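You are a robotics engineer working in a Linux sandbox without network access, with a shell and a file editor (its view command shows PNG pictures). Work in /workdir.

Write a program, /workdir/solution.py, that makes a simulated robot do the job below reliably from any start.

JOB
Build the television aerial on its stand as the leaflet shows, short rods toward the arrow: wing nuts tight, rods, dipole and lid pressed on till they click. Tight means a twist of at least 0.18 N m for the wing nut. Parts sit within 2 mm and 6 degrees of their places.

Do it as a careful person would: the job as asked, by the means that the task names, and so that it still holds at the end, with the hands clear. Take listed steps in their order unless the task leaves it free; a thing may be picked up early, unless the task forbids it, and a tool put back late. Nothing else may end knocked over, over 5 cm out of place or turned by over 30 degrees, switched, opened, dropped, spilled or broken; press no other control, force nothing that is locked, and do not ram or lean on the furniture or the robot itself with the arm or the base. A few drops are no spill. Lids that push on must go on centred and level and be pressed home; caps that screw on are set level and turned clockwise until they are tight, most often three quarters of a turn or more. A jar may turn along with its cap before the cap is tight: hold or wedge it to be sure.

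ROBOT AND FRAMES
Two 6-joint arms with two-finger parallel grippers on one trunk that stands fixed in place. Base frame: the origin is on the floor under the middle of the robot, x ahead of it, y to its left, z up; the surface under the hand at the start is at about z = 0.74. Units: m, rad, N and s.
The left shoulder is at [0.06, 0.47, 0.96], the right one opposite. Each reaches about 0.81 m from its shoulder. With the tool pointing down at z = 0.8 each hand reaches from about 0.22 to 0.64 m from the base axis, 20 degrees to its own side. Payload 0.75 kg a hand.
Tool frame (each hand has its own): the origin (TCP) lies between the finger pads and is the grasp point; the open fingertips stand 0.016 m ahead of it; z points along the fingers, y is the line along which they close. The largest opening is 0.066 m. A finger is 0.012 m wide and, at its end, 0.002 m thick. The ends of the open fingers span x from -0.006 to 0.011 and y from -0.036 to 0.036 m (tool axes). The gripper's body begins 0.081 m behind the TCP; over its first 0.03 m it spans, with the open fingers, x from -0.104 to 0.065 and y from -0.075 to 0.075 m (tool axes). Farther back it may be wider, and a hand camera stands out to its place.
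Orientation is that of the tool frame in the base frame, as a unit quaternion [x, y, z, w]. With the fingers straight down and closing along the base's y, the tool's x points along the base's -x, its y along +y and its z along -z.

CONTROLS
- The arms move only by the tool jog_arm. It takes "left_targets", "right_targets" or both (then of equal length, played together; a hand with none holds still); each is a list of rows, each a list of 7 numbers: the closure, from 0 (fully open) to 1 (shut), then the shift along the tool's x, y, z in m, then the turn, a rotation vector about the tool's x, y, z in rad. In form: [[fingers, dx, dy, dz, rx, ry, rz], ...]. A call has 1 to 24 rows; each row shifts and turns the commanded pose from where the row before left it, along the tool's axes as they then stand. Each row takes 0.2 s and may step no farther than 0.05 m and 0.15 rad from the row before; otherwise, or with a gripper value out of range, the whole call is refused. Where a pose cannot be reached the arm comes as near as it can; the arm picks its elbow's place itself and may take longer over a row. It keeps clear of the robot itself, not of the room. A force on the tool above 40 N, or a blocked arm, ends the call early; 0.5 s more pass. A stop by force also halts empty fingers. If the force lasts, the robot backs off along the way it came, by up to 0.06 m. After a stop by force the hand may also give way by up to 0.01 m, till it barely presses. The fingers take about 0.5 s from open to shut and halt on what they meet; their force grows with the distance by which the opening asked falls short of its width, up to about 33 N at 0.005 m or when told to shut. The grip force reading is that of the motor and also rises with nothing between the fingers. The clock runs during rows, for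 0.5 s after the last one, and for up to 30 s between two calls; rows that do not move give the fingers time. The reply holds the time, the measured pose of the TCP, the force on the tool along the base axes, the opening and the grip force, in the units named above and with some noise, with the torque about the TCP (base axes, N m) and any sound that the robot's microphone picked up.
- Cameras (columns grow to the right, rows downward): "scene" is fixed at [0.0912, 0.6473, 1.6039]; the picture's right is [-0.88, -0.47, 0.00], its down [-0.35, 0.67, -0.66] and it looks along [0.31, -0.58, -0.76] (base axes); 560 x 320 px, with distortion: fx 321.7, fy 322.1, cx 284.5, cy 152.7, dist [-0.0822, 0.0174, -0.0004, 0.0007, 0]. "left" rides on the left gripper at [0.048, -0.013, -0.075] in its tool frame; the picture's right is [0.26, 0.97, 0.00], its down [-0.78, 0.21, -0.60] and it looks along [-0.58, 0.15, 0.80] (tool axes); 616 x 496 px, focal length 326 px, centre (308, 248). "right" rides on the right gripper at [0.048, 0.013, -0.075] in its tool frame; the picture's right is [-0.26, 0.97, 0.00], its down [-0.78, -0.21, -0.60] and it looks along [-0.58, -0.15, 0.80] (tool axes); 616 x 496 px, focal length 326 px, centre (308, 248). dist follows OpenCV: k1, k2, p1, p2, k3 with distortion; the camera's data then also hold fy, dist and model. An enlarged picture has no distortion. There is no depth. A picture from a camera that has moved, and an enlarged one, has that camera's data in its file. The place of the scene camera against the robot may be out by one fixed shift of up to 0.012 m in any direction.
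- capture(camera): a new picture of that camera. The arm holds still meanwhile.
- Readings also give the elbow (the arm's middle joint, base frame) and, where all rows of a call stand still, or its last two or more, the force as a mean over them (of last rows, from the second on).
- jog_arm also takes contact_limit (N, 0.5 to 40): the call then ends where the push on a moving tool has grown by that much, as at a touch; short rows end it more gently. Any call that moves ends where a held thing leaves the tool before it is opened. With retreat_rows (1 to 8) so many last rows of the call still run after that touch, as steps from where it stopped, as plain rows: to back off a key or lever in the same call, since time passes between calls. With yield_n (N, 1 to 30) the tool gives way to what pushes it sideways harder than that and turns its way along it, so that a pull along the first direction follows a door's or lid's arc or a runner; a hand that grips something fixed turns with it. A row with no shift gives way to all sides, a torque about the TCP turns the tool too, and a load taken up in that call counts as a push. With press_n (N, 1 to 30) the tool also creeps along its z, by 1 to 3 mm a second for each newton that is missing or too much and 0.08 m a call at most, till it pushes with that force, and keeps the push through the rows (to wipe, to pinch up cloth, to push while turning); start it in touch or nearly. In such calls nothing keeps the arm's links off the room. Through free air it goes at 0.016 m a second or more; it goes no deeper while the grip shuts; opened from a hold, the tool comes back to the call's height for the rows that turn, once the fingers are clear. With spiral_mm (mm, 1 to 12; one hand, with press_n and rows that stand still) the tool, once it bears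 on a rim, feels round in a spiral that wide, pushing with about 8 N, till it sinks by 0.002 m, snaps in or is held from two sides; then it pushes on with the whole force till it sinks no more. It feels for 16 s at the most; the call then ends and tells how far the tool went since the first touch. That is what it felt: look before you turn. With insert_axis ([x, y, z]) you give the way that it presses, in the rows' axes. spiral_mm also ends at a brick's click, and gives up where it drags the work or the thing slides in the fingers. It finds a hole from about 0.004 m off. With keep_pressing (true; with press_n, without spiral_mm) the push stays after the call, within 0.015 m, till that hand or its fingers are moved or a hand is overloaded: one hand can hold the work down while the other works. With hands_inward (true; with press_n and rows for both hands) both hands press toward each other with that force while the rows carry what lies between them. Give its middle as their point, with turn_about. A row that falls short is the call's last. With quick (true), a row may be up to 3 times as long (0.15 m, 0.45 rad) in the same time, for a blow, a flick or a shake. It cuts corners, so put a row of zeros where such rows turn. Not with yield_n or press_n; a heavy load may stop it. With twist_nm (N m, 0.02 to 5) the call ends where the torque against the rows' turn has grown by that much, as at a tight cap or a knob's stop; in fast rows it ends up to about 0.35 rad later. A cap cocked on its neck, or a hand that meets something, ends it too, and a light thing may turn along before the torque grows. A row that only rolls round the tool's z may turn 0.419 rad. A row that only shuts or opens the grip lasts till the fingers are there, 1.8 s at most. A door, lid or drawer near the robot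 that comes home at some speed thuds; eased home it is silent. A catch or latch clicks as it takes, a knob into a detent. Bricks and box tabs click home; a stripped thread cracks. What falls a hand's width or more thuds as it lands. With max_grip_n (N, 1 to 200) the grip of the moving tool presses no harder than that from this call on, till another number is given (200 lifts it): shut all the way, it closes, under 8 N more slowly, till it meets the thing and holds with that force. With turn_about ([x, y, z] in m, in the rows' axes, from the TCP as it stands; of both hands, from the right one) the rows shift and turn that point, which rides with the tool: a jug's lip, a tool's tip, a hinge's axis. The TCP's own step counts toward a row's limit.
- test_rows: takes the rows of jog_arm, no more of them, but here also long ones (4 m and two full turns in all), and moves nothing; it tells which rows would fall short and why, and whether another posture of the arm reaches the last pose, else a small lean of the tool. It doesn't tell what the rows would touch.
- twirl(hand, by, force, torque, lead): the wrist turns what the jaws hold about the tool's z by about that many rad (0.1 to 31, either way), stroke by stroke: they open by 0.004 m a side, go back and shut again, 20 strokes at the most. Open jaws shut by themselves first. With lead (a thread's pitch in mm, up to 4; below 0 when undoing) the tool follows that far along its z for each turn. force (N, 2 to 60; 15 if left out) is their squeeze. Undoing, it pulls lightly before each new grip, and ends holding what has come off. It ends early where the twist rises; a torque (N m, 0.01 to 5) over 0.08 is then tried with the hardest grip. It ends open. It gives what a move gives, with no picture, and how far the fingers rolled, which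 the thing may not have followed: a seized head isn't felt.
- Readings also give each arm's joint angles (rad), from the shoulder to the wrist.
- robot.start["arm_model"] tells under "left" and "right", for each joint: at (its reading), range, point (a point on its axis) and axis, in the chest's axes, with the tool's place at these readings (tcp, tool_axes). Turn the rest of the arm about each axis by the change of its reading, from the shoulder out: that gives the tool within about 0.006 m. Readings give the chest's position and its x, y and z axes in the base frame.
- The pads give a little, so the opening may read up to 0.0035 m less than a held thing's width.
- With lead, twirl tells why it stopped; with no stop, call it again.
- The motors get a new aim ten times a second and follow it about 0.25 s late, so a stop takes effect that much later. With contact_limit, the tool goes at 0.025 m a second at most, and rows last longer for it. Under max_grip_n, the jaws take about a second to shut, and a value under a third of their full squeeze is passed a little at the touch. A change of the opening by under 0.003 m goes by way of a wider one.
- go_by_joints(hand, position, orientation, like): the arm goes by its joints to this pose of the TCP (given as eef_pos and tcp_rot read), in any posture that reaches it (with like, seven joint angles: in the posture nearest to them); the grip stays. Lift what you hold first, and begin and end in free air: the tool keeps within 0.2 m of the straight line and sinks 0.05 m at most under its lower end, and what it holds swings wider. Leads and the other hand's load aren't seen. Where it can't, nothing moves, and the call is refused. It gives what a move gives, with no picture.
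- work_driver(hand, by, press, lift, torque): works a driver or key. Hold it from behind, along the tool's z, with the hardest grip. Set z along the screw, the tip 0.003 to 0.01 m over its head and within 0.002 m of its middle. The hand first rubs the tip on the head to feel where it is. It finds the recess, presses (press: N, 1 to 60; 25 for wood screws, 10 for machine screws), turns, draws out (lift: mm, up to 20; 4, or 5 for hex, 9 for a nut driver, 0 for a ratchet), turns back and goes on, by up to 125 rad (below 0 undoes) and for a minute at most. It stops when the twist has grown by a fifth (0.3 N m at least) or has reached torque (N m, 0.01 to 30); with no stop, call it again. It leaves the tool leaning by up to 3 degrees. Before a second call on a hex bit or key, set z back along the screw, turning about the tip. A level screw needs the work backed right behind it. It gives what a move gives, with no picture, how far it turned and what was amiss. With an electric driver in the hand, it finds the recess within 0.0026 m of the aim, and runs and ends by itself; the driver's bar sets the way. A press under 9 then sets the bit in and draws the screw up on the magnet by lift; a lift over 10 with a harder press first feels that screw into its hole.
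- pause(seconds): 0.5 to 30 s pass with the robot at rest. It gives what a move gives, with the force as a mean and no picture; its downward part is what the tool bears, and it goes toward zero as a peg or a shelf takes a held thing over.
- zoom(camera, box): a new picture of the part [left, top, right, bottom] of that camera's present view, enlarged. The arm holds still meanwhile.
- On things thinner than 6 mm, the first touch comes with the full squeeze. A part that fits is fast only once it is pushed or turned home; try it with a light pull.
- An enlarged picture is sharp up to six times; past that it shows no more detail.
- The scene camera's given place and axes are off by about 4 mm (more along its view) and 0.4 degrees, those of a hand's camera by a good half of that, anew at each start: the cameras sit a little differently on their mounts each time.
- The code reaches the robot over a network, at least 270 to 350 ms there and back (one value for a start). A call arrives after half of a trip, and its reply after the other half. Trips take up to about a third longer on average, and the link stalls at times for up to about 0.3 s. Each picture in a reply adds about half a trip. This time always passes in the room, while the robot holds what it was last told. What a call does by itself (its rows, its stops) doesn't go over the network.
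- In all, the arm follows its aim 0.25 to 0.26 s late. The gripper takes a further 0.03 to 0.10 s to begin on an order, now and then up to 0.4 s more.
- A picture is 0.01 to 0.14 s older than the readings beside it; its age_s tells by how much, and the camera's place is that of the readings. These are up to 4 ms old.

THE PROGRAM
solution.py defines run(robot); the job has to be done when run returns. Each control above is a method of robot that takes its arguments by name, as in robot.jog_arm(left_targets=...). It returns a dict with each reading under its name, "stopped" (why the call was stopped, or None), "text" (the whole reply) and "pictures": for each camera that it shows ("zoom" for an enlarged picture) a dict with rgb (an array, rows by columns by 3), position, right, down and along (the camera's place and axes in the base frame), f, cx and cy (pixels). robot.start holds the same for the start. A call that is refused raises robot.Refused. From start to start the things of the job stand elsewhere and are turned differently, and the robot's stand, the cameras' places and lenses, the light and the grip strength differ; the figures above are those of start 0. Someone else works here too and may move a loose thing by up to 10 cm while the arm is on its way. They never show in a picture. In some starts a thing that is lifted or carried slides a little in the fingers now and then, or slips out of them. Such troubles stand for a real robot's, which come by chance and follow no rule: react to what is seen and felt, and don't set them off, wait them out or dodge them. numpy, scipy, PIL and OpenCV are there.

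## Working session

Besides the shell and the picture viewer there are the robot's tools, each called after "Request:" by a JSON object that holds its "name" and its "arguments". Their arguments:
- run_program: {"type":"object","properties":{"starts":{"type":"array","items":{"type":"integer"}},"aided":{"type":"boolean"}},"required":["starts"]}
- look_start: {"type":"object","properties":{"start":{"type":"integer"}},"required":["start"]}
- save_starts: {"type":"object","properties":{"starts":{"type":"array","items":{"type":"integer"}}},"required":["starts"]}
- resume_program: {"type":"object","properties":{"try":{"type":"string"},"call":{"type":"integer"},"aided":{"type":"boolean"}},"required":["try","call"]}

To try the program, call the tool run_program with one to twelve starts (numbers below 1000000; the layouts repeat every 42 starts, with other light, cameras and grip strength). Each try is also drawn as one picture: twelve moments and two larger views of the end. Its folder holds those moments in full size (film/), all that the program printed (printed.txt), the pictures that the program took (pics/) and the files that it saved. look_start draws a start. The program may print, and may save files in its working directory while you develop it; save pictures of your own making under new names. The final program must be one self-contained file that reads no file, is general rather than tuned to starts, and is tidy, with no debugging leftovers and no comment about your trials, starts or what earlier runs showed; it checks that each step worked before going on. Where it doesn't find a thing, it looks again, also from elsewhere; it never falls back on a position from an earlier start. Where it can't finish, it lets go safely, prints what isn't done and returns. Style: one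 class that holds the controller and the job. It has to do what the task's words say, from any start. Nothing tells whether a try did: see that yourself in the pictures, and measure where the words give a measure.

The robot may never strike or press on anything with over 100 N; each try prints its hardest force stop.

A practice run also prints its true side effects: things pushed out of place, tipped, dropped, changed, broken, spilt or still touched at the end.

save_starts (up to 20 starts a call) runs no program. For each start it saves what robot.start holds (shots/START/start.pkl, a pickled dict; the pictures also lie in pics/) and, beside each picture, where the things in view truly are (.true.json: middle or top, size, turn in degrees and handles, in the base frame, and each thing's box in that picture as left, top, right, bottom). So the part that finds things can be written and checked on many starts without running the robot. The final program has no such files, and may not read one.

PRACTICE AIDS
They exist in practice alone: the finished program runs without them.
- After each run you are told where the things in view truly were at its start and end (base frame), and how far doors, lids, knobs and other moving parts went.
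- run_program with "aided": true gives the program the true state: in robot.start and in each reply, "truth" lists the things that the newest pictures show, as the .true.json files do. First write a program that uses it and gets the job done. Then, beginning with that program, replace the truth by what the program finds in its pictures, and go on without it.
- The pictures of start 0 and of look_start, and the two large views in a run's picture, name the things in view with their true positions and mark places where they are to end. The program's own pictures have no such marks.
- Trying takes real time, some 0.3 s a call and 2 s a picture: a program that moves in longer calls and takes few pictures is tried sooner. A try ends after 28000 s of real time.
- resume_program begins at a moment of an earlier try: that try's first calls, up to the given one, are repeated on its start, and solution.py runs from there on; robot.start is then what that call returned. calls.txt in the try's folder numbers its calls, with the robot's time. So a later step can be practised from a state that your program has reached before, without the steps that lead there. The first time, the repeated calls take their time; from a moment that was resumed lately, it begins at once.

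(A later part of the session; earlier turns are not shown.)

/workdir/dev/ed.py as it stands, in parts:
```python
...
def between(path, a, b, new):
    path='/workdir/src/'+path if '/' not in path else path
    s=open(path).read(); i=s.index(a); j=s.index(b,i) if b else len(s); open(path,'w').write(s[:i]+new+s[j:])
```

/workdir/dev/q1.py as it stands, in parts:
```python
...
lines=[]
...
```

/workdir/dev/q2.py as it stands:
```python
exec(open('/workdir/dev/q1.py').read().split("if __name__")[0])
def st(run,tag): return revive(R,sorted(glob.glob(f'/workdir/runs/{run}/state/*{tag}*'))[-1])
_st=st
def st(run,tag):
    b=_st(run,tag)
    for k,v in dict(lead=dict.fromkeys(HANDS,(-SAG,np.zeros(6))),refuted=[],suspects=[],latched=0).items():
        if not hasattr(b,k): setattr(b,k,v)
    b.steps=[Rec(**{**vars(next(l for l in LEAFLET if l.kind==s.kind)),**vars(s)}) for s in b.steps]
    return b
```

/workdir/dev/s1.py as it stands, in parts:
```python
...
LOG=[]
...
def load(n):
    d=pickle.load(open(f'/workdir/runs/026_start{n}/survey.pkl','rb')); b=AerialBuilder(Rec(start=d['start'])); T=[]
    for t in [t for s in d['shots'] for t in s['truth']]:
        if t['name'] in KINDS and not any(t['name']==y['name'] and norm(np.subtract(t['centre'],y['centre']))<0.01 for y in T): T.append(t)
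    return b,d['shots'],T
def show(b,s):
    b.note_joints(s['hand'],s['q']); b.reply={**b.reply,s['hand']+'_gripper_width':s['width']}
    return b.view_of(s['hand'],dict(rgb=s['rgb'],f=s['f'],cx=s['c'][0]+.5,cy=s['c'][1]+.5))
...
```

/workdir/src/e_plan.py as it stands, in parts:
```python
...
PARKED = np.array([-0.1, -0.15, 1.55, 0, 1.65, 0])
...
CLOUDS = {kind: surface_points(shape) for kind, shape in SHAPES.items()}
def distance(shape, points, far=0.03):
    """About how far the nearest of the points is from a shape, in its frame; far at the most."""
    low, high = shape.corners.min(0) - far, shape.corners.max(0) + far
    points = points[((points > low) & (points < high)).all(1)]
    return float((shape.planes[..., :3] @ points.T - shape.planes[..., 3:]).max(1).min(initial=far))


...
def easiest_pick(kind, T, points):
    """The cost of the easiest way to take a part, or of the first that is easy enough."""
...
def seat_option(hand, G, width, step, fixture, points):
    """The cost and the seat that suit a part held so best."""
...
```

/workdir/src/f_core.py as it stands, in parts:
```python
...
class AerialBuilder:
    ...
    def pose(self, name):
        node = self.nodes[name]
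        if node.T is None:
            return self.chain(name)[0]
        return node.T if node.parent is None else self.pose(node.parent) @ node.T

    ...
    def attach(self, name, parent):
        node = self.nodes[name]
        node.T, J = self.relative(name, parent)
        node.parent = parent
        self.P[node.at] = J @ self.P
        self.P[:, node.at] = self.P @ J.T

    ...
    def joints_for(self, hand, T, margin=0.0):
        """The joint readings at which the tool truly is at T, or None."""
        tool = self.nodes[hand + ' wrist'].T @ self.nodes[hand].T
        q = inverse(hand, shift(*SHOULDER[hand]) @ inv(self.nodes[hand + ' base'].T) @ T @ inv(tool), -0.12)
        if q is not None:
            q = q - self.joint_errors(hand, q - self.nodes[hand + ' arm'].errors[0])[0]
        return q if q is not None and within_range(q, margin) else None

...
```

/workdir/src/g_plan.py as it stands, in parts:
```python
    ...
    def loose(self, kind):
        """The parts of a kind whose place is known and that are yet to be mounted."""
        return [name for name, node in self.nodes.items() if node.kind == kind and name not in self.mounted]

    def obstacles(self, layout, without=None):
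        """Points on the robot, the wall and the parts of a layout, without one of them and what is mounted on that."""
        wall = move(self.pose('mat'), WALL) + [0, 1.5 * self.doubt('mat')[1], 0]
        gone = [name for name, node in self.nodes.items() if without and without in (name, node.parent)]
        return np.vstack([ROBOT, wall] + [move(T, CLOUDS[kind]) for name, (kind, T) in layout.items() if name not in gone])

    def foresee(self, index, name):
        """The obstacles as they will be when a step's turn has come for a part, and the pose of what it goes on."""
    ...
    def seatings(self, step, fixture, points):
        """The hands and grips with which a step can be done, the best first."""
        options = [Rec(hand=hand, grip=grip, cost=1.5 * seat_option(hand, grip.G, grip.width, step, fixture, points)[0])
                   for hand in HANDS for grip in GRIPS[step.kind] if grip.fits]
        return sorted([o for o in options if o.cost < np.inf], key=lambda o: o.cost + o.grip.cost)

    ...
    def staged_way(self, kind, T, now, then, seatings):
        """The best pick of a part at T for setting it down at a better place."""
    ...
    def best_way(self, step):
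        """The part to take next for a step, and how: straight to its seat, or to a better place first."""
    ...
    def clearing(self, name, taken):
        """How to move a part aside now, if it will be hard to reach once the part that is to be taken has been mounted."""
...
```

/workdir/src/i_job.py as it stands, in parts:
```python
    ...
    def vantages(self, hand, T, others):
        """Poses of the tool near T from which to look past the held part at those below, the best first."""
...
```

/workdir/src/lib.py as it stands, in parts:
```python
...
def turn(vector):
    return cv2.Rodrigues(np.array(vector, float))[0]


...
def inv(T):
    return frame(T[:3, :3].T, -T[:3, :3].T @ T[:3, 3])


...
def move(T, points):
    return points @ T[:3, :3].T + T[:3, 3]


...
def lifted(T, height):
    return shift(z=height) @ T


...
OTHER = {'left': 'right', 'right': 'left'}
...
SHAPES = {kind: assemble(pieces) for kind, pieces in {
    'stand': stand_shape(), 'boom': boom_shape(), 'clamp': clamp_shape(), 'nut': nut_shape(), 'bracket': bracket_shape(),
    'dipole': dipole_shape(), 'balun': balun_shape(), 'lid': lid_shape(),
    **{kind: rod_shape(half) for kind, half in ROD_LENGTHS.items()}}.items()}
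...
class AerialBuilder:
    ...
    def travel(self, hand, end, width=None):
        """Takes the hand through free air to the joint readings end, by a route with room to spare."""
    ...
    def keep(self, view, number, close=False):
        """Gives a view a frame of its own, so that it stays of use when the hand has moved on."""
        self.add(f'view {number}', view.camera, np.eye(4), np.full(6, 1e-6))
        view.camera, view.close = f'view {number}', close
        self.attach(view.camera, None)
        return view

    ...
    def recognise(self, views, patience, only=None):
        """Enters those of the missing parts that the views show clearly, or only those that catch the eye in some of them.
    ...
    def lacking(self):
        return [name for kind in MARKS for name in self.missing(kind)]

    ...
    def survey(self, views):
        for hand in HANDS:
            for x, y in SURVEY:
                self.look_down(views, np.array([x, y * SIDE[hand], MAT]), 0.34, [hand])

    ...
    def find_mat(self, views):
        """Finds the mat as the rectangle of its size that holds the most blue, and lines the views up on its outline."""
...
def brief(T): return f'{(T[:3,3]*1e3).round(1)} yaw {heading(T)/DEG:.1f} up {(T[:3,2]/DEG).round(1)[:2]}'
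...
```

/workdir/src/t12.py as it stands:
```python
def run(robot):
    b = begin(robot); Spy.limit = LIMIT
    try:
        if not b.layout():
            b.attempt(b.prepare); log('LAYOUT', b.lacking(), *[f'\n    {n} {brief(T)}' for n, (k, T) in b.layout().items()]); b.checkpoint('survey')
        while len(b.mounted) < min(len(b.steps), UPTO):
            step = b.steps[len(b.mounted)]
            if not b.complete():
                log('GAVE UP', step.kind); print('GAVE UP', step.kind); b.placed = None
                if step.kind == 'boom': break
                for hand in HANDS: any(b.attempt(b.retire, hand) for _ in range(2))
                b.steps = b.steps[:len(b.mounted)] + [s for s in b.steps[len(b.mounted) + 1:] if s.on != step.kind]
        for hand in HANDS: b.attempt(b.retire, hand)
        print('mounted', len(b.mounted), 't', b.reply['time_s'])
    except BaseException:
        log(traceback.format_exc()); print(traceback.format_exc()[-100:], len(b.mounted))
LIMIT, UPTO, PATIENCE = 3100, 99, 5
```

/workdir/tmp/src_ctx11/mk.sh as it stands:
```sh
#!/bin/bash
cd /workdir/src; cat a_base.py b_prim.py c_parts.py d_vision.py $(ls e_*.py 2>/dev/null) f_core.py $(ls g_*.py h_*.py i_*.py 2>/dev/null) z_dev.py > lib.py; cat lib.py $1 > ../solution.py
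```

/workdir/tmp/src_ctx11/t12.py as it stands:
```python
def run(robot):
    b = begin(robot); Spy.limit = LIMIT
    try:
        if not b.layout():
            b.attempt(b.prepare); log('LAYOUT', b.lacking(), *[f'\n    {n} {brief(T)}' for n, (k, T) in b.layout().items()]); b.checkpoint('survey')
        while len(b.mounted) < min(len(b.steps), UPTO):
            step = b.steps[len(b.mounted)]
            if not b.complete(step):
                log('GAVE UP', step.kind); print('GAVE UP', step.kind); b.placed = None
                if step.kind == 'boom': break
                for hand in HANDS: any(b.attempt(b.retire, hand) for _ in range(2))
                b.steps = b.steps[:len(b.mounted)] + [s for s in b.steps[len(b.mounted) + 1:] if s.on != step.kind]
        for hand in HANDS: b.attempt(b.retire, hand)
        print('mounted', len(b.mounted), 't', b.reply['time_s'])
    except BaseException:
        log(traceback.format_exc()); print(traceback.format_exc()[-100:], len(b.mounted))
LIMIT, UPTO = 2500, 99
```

View /workdir/tmp/a.png

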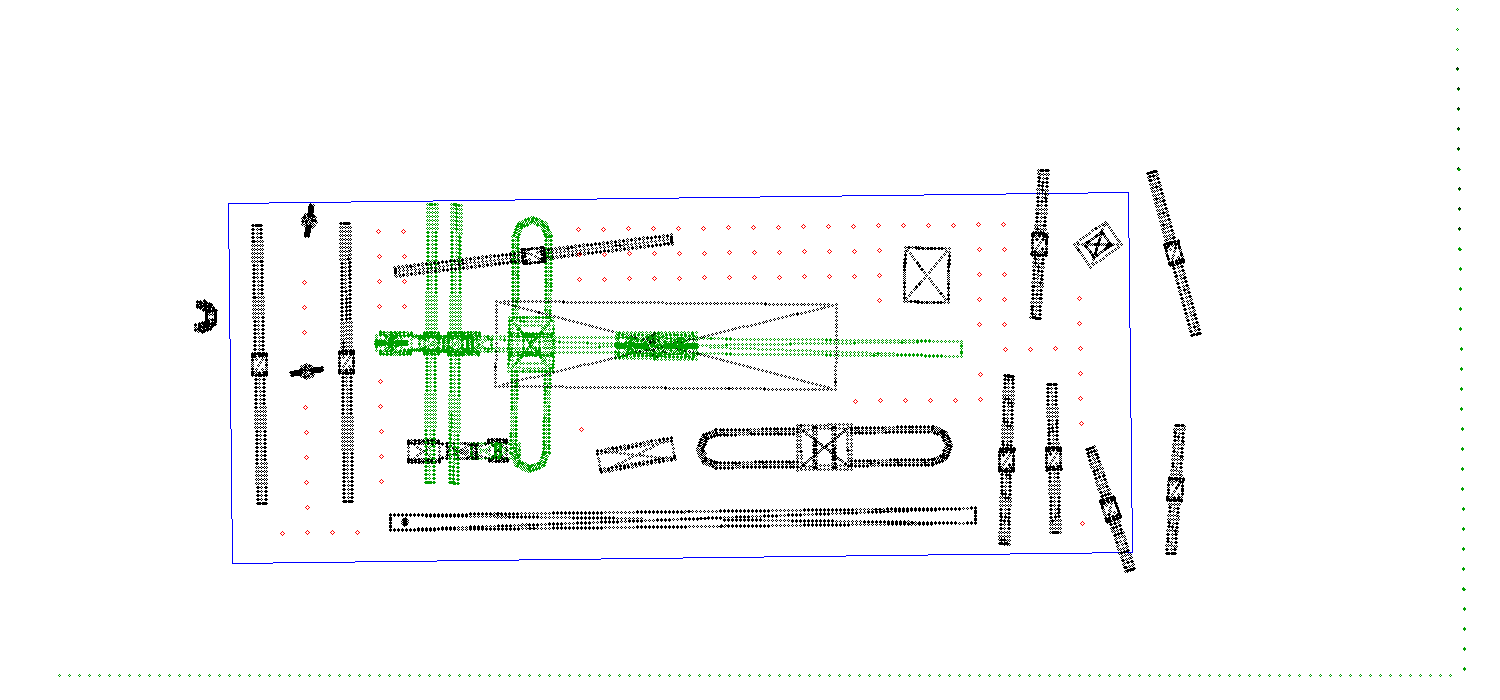

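```bash
cd /workdir; cat > tmp/e3.py <<'E'
exec(open('/workdir/dev/ed.py').read())
between('g_plan.py', "    def clearing(self, name, taken):", None, '''    def clearing(self, name, taken):
        """How to move a part aside now, if it is hard to reach once the part that is to be taken has been mounted,
        and will be harder than now by then or by its own turn."""
        step, layout = self.step(), self.layout()
        kind, T = layout[name]
        after = {**layout, taken: (step.kind, layout[step.on][1] @ step.seats[0])}
        if all(s.kind != kind for s in self.steps[len(self.mounted):]):  # dev
            return None  # dev
        if distance(SHAPES[step.kind], move(inv(after[taken][1]) @ T, CLOUDS[kind]), 0.2) >= 0.2:
            return None
        later = easiest_pick(kind, T, self.obstacles(after, name))
        if later < 3:
            return None
        index = max(k for k, s in enumerate(self.steps) if s.kind == kind)
        now, (then, fixture) = self.obstacles(layout, name), self.foresee(index, name)
        if easiest_pick(kind, T, now) > min(max(later, easiest_pick(kind, T, then)) - 1, 20):
            return None
        return self.staged_way(kind, T, now, then, self.seatings(self.steps[index], fixture, then))
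''')
E
python3 tmp/e3.py; ./src/mk.sh t12.py; cat > tmp/c1.py <<'E'
exec(open('/workdir/dev/q2.py').read())
for tag,taken in (('done boom','clamp'),('done clamp','nut 2'),('done bracket','nut 3')):
    b=st('036_start7',tag); name='reflector 3'
    t=time.time(); w=b.clearing(name,taken); print(tag,'clearing',w and (w.hand,round(w.cost,1),brief(w.stage.T)),round(time.time()-t,1))
E
python3 tmp/c1.py
cat > tmp/c2.py <<'E'
exec(open('/workdir/dev/q2.py').read())
run=sys.argv[1]
for f in sorted(glob.glob(f'/workdir/runs/{run}/state/*')):
    tag=os.path.basename(f)[:-4]
    if not ('survey' in tag or 'done' in tag): continue
    b=st(run,tag)
    if len(b.mounted)>=len(b.steps): break
    step=b.step(); t=time.time()
    if not b.loose(step.kind): continue
    try: name,way=b.best_way(step)
    except Exception as e: print(run,tag,'ERR',repr(e)); continue
    out=[]
    for other in b.layout() if way and way.stage is None else ():
        a=other not in b.mounted+['stand',name] and b.clearing(other,name)
        if a: out.append(f'{other}:{a.cost:.0f}')
    if out or not way or way.stage or time.time()-t>15: print(run[4:],tag,'|',name,way and (way.hand[0],round(float(way.cost),1),'S' if way.stage else 'D'),out,f'{time.time()-t:.0f}s')
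E
nproc; for s in 0 1 2 5 7 9 10 12 14 15 17 19; do echo 036_start$s; done | OMP_NUM_THREADS=1 xargs -P 4 -I{} sh -c 'python3 tmp/c2.py {} > tmp/c2_{}.txt 2>&1'; cat tmp/c2_036*.txt | cut -c1-140
```

```text
done boom clearing ('left', np.float64(10.1), '[321.7 117.7 747. ] yaw 0.7 up [0. 0.]') 6.8
done clamp clearing ('left', np.float64(10.0), '[321.7 142.7 747. ] yaw 0.6 up [0. 0.]') 5.4
done bracket clearing ('left', np.float64(10.8), '[321.5 143.5 747. ] yaw 0.7 up [0. 0.]') 5.1
2
start0 0034_survey | boom ('r', 2.7, 'D') ['green 2:8', 'nut 2:8'] 38s
start0 0146_done boom | clamp ('r', 2.5, 'D') ['green 2:7'] 11s
start0 0177_done clamp | nut 1 ('l', 3.5, 'D') ['green 2:7'] 13s
start0 0352_done nut 1 | nut 3 ('l', 9.9, 'S') [] 10s
start1 0117_survey | boom ('l', 4.3, 'D') ['lid:10', 'clamp:7', 'balun:12', 'nut 2:6'] 190s
start10 0121_survey | boom ('l', 4.0, 'D') ['clamp:11'] 28s
start10 0539_done bracket | nut 1 ('l', 15.3, 'S') [] 6s
start10 0826_done dipole | balun ('r', 4.1, 'S') [] 2s
start10 0904_done balun | lid ('r', 6.3, 'S') [] 3s
start12 0039_survey | boom ('l', 0.4, 'D') [] 36s
start12 0082_done boom | clamp ('l', 1.6, 'D') [] 35s
start12 0118_done clamp | nut 1 ('l', 0.6, 'D') [] 39s
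start12 0203_done nut 3 | nut 1 ('l', 1.3, 'D') [] 33s
start12 0292_done nut 1 | bracket ('l', 3.7, 'S') [] 1s
start12 0358_done bracket | nut 2 ('l', 4.9, 'S') [] 2s
start12 0465_done nut 2 | dipole ('r', 1.4, 'D') ['balun:7'] 44s
start12 0580_done lid | reflector 2 ('l', 6.1, 'S') [] 1s
start12 0684_done reflector 2 | reflector 1 ('l', 5.8, 'S') [] 1s
start12 0735_done reflector 1 | reflector 3 ('l', 3.3, 'S') [] 1s
start12 1016_done red 1 | red 2 ('r', 9.4, 'S') [] 4s
start12 1069_done red 2 | yellow 1 ('r', 3.3, 'S') [] 2s
start12 1137_done yellow 1 | yellow 2 ('r', 3.6, 'S') [] 1s
start14 0034_survey | boom ('r', 2.4, 'D') ['lid:9', 'clamp:7', 'green 2:6', 'balun:14', 'nut 1:6'] 162s
start15 0047_survey | boom ('r', 2.0, 'D') [] 39s
start15 0699_done dipole | balun ('r', 4.1, 'S') [] 2s
start15 0805_done balun | lid ('r', 10.5, 'S') [] 3s
start17 0034_survey | boom ('l', 0.0, 'D') ['lid:10', 'nut 2:3'] 83s
start17 0547_done nut 1 | dipole ('l', 1.1, 'D') ['reflector 3:3'] 6s
start17 0598_done dipole | balun ('r', 5.0, 'S') [] 1s
start17 0646_done balun | lid ('r', 6.1, 'S') [] 2s
start17 1052_done reflector 2 | red 2 ('r', 3.1, 'S') [] 3s
start19 0039_survey | boom ('l', 1.3, 'D') ['green 2:9', 'nut 1:4'] 29s
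start19 0511_done dipole | balun ('r', 5.7, 'S') [] 2s
start19 0561_done balun | lid ('r', 8.0, 'S') [] 3s
start19 0984_done reflector 1 | red 2 ('r', 6.7, 'S') [] 3s
start2 0030_survey | boom ('l', 0.0, 'D') ['lid:12'] 36s
start2 0408_done nut 3 | nut 2 ('l', 2.2, 'D') [] 34s
start2 0480_done nut 2 | bracket ('l', 0.1, 'D') [] 15s
start2 0840_done balun | lid ('r', 3.6, 'S') [] 2s
start5 0043_survey | boom ('l', 1.1, 'D') ['clamp:6', 'green 1:5'] 76s
start5 0183_done clamp | nut 2 ('r', 1.1, 'D') [] 35s
start5 0267_done nut 2 | nut 1 ('l', 2.3, 'D') [] 30s
start7 0034_survey | boom ('l', 0.7, 'D') [] 35s
start7 0121_done boom | clamp ('l', 0.7, 'D') ['reflector 3:10'] 9s
start7 0211_done clamp | nut 2 ('l', 0.7, 'D') ['reflector 3:10'] 9s
start7 0291_done nut 2 | nut 1 ('l', 0.2, 'D') ['reflector 3:10'] 9s
start7 0471_done nut 1 | bracket ('l', 0.1, 'D') ['reflector 3:10'] 9s
start7 0503_done bracket | nut 3 ('l', 7.8, 'S') [] 6s
start7 0626_done nut 3 | dipole ('l', 3.6, 'D') ['reflector 3:11'] 9s
start7 0865_done reflector 1 | reflector 3 None [] 3s
start9 0318_done nut 2 | bracket ('l', 0.1, 'D') ['nut 3:10'] 10s
start9 0511_done dipole | balun ('r', 3.9, 'S') [] 2s
start9 0600_done balun | lid ('r', 3.6, 'S') [] 2s
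```

```bash
cd /workdir; cat dev/s1all.sh; cat dev/s1.py | head -60
```

```text
cd /workdir; export OMP_NUM_THREADS=1 OPENBLAS_NUM_THREADS=1; ./src/mk.sh t10.py; python dev/s1.py 0 1 2 6 7 9 > tmp/o1 2>&1 &  python dev/s1.py 10 12 13 14 16 19 > tmp/o2 2>&1; wait; cat tmp/o1 tmp/o2
import sys
exec(open('/workdir/src/lib.py').read())
LOG=[]
def log(*a): LOG.append(' '.join(map(str,a)))
AerialBuilder.trace_fit=lambda *a: None
def load(n):
    d=pickle.load(open(f'/workdir/runs/026_start{n}/survey.pkl','rb')); b=AerialBuilder(Rec(start=d['start'])); T=[]
    for t in [t for s in d['shots'] for t in s['truth']]:
        if t['name'] in KINDS and not any(t['name']==y['name'] and norm(np.subtract(t['centre'],y['centre']))<0.01 for y in T): T.append(t)
    return b,d['shots'],T
def show(b,s):
    b.note_joints(s['hand'],s['q']); b.reply={**b.reply,s['hand']+'_gripper_width':s['width']}
    return b.view_of(s['hand'],dict(rgb=s['rgb'],f=s['f'],cx=s['c'][0]+.5,cy=s['c'][1]+.5))
def centre(kind,T):
    c=SHAPES[kind].corners; return move(T,(c.min(0)+c.max(0))/2)
if __name__=='__main__':
    for n in map(int,sys.argv[1:]):
        b,shots,T=load(n); t0=time.process_time(); LOG.clear()
        views=[b.keep(show(b,s),i) for i,s in enumerate(shots)]; b.find_mat(views); left=b.recognise(views,10); log('LEFT',[(s.place[:2]*1e3).astype(int).tolist() for s in [s for s in left if any(map(b.missing,s.kinds))][:12]]); L=b.layout(); bad=[]; errs=[]
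        for t in T:
            k=KINDS[t['name']]
            d,P=min([(norm(centre(k,P)-t['centre']),P) for kk,P in L.values() if kk==k] or [(9,np.eye(4))],key=lambda x:x[0])
            yaw=abs(wrap(heading(P)-t['yaw']*DEG,np.pi if k not in('boom','stand','bracket') else 2*np.pi))/DEG
            if d>0.02 or (yaw>8 and t['tilt']<30) or abs(tilt(P)/DEG-t['tilt'])>10: bad.append(f"{k} {t['centre'][:2]} t{t['tilt']}: d{d*1e3:.0f} y{yaw:.0f} t{tilt(P)/DEG:.0f}")
            else: errs.append(d*1e3)
        print(n,f'{time.process_time()-t0:.0f}s found',len(L),f'doubt {mm(b.doubt("lid"))[:2]} err {np.mean(errs):.1f} max {np.max(errs):.1f}',bad,[m for k in MARKS for m in b.missing(k)],((b.pose('mat')[:2,3]-b.pose('stand')[:2,3])*1e3).round(),flush=True)
        open(f'/workdir/tmp/s1_{n}.log','w').write('\n'.join(LOG))
        ims=[]
        for v in views: ims.append(overlay(v,[(SHAPES[k],inv(b.pose(v.camera))@P,v.fingers,(0,0,255)) for k,P in L.values()]))
        cv2.imwrite(f'/workdir/tmp/s1_{n}.jpg',np.vstack([np.hstack(ims[i:i+4]) for i in (0,4,8)]))
    import resource; print('maxrss MB', resource.getrusage(resource.RUSAGE_SELF).ru_maxrss // 1024)
```

```bash
cd /workdir; cat > tmp/c3.py <<'E'
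exec(open('/workdir/dev/s1.py').read().split("if __name__")[0])
d=pickle.load(open('/workdir/runs/036_start14/survey.pkl','rb')); b=AerialBuilder(Rec(start=d['start']))
print(len(d['shots']))
views=[b.keep(show(b,s),i) for i,s in enumerate(d['shots'])]; b.find_mat(views); t=time.process_time(); b.recognise(views,10)
print([l[:260] for l in LOG if 'boom' in l], b.lacking(), time.process_time()-t)
E
cat > tmp/c4.py <<'E'
exec(open('/workdir/dev/q2.py').read())
for s in (0,1,2,5,9,12,15,19):
    b=st(f'036_start{s}','survey'); step=b.step(); name,way=b.best_way(step); hand=way.hand
    b.q[OTHER[hand]]=PARKED.copy(); b.q[hand]=b.joints_for(hand,b.pose(name)@way.G); b.attach(name,hand); b.q[hand]=b.joints_for(hand,lifted(b.pose(hand),0.008))
    b.reply=dict(b.reply); b.reply[hand+'_gripper_width']=0.015; b.closure[hand]=1
    cost,seat=seat_option(hand, way.G, 0.015, step, b.pose('stand'), b.obstacles(b.layout(),name))
    goal=lifted(b.pose('stand')@seat,step.first+0.025)@way.G
    b.follow=lambda *a,**k: True; lines.clear(); t=time.time()
    try: b.travel(hand,b.joints_for(hand,b.vantages(hand,goal,['stand'])[0]))
    except Exception as e: print(repr(e))
    print(s,lines[-1],round(time.time()-t,1))
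E
export OMP_NUM_THREADS=1; python3 tmp/c3.py & python3 tmp/c4.py; wait; grep -m1 -A22 LAYOUT runs/036_start14/log.txt | grep boom; grep -h '"aerial boom"' -A6 shots/14/pics/*scene.true.json | tr -d ' \n' | cut -c1-200
```

```text
0 travel right 49 spare -0.4 25 [ 7. 12.] 1.2
1 travel left 39 spare -0.5 25 [ 7. 12.] 1.1
2 travel left 27 spare -0.3 25 [ 7. 12.] 1.1
5 travel left 37 spare -0.3 25 [ 7. 12.] 1.1
9 travel left 66 spare -0.3 25 [ 6. 12.] 2.3
12 travel left 49 spare -0.3 25 [ 7. 12.] 1.7
15 travel right 53 spare -0.4 25 [ 6. 12.] 1.7
19 travel left 28 spare -0.6 85 [ 7. 12.] 1.4
12
["  spot [ 322. -198.] view 8 0.94 ['boom 0.65 t4', 'boom 0.23 t4', 'boom 0.17 t4', 'boom 0.44 t4', 'boom -0.05 t4', 'boom 0.29 t4', 'boom 0.10 t4']", "  spot [ 338. -202.] view 8 0.9 ['boom 0.65 t4', 'boom 0.24 t4', 'boom 0.17 t4', 'boom 0.45 t4', 'boom -0.05 t4', 'boom 0.26 t4', 'boom 0.10 t4']", "  spot [339.  30.] view 0 0.85 ['boom 0.65 t5', 'boom 0.26 t5', 'boom 0.21 t5', 'boom 0.45 t5', 'boom -0.05 t5', 'boom 0.31 t5', 'boom 0.10 t5']", "  spot [338. -25.] view 6 0.81 ['boom 0.65 t6', 'boom 0.22 t6', 'boom 0.17 t6', 'boom 0.44 t6', 'boom -0.03 t6', 'boom 0.27 t6', 'boom 0.14 t6']", "  spot [324.  29.] view 0 0.77 ['boom 0.65 t6', 'boom 0.20 t6', 'boom 0.26 t6', 'boom 0.45 t6', 'boom -0.05 t6', 'boom 0.28 t6', 'boom 0.12 t6']"] ['boom'] 50.223465563
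    boom [330.9  24.3 747.7] yaw -90.3 up [-0.   0.1]
[34] WAY boom right 2.4 direct (0, 0)
{"time_s":0.0,"things":[{"name":"aerialstand","centre":[0.51,-0.035,0.803],"size":[0.34,0.085,0.112],"yaw":-90.0,"tilt":0,"foot_top_z":[0.747,0.859],"box":[253,129,300,180]},{"name":"aerialboom","cent
```

```bash
cd /workdir; ./src/mk.sh t12.py; tail -1 solution.py; cp src/lib.py tmp/lib_037.py; mkdir -p tmp/src_037; cp src/*.py tmp/src_037/; export OMP_NUM_THREADS=1 OPENBLAS_NUM_THREADS=1; (sleep 600; nice python dev/s1.py 0 1 2 6 7 9 10 12 13 14 16 19 > tmp/o1 2>&1) > /dev/null 2>&1 &
```

```text
LIMIT, UPTO, PATIENCE = 3100, 99, 5
```

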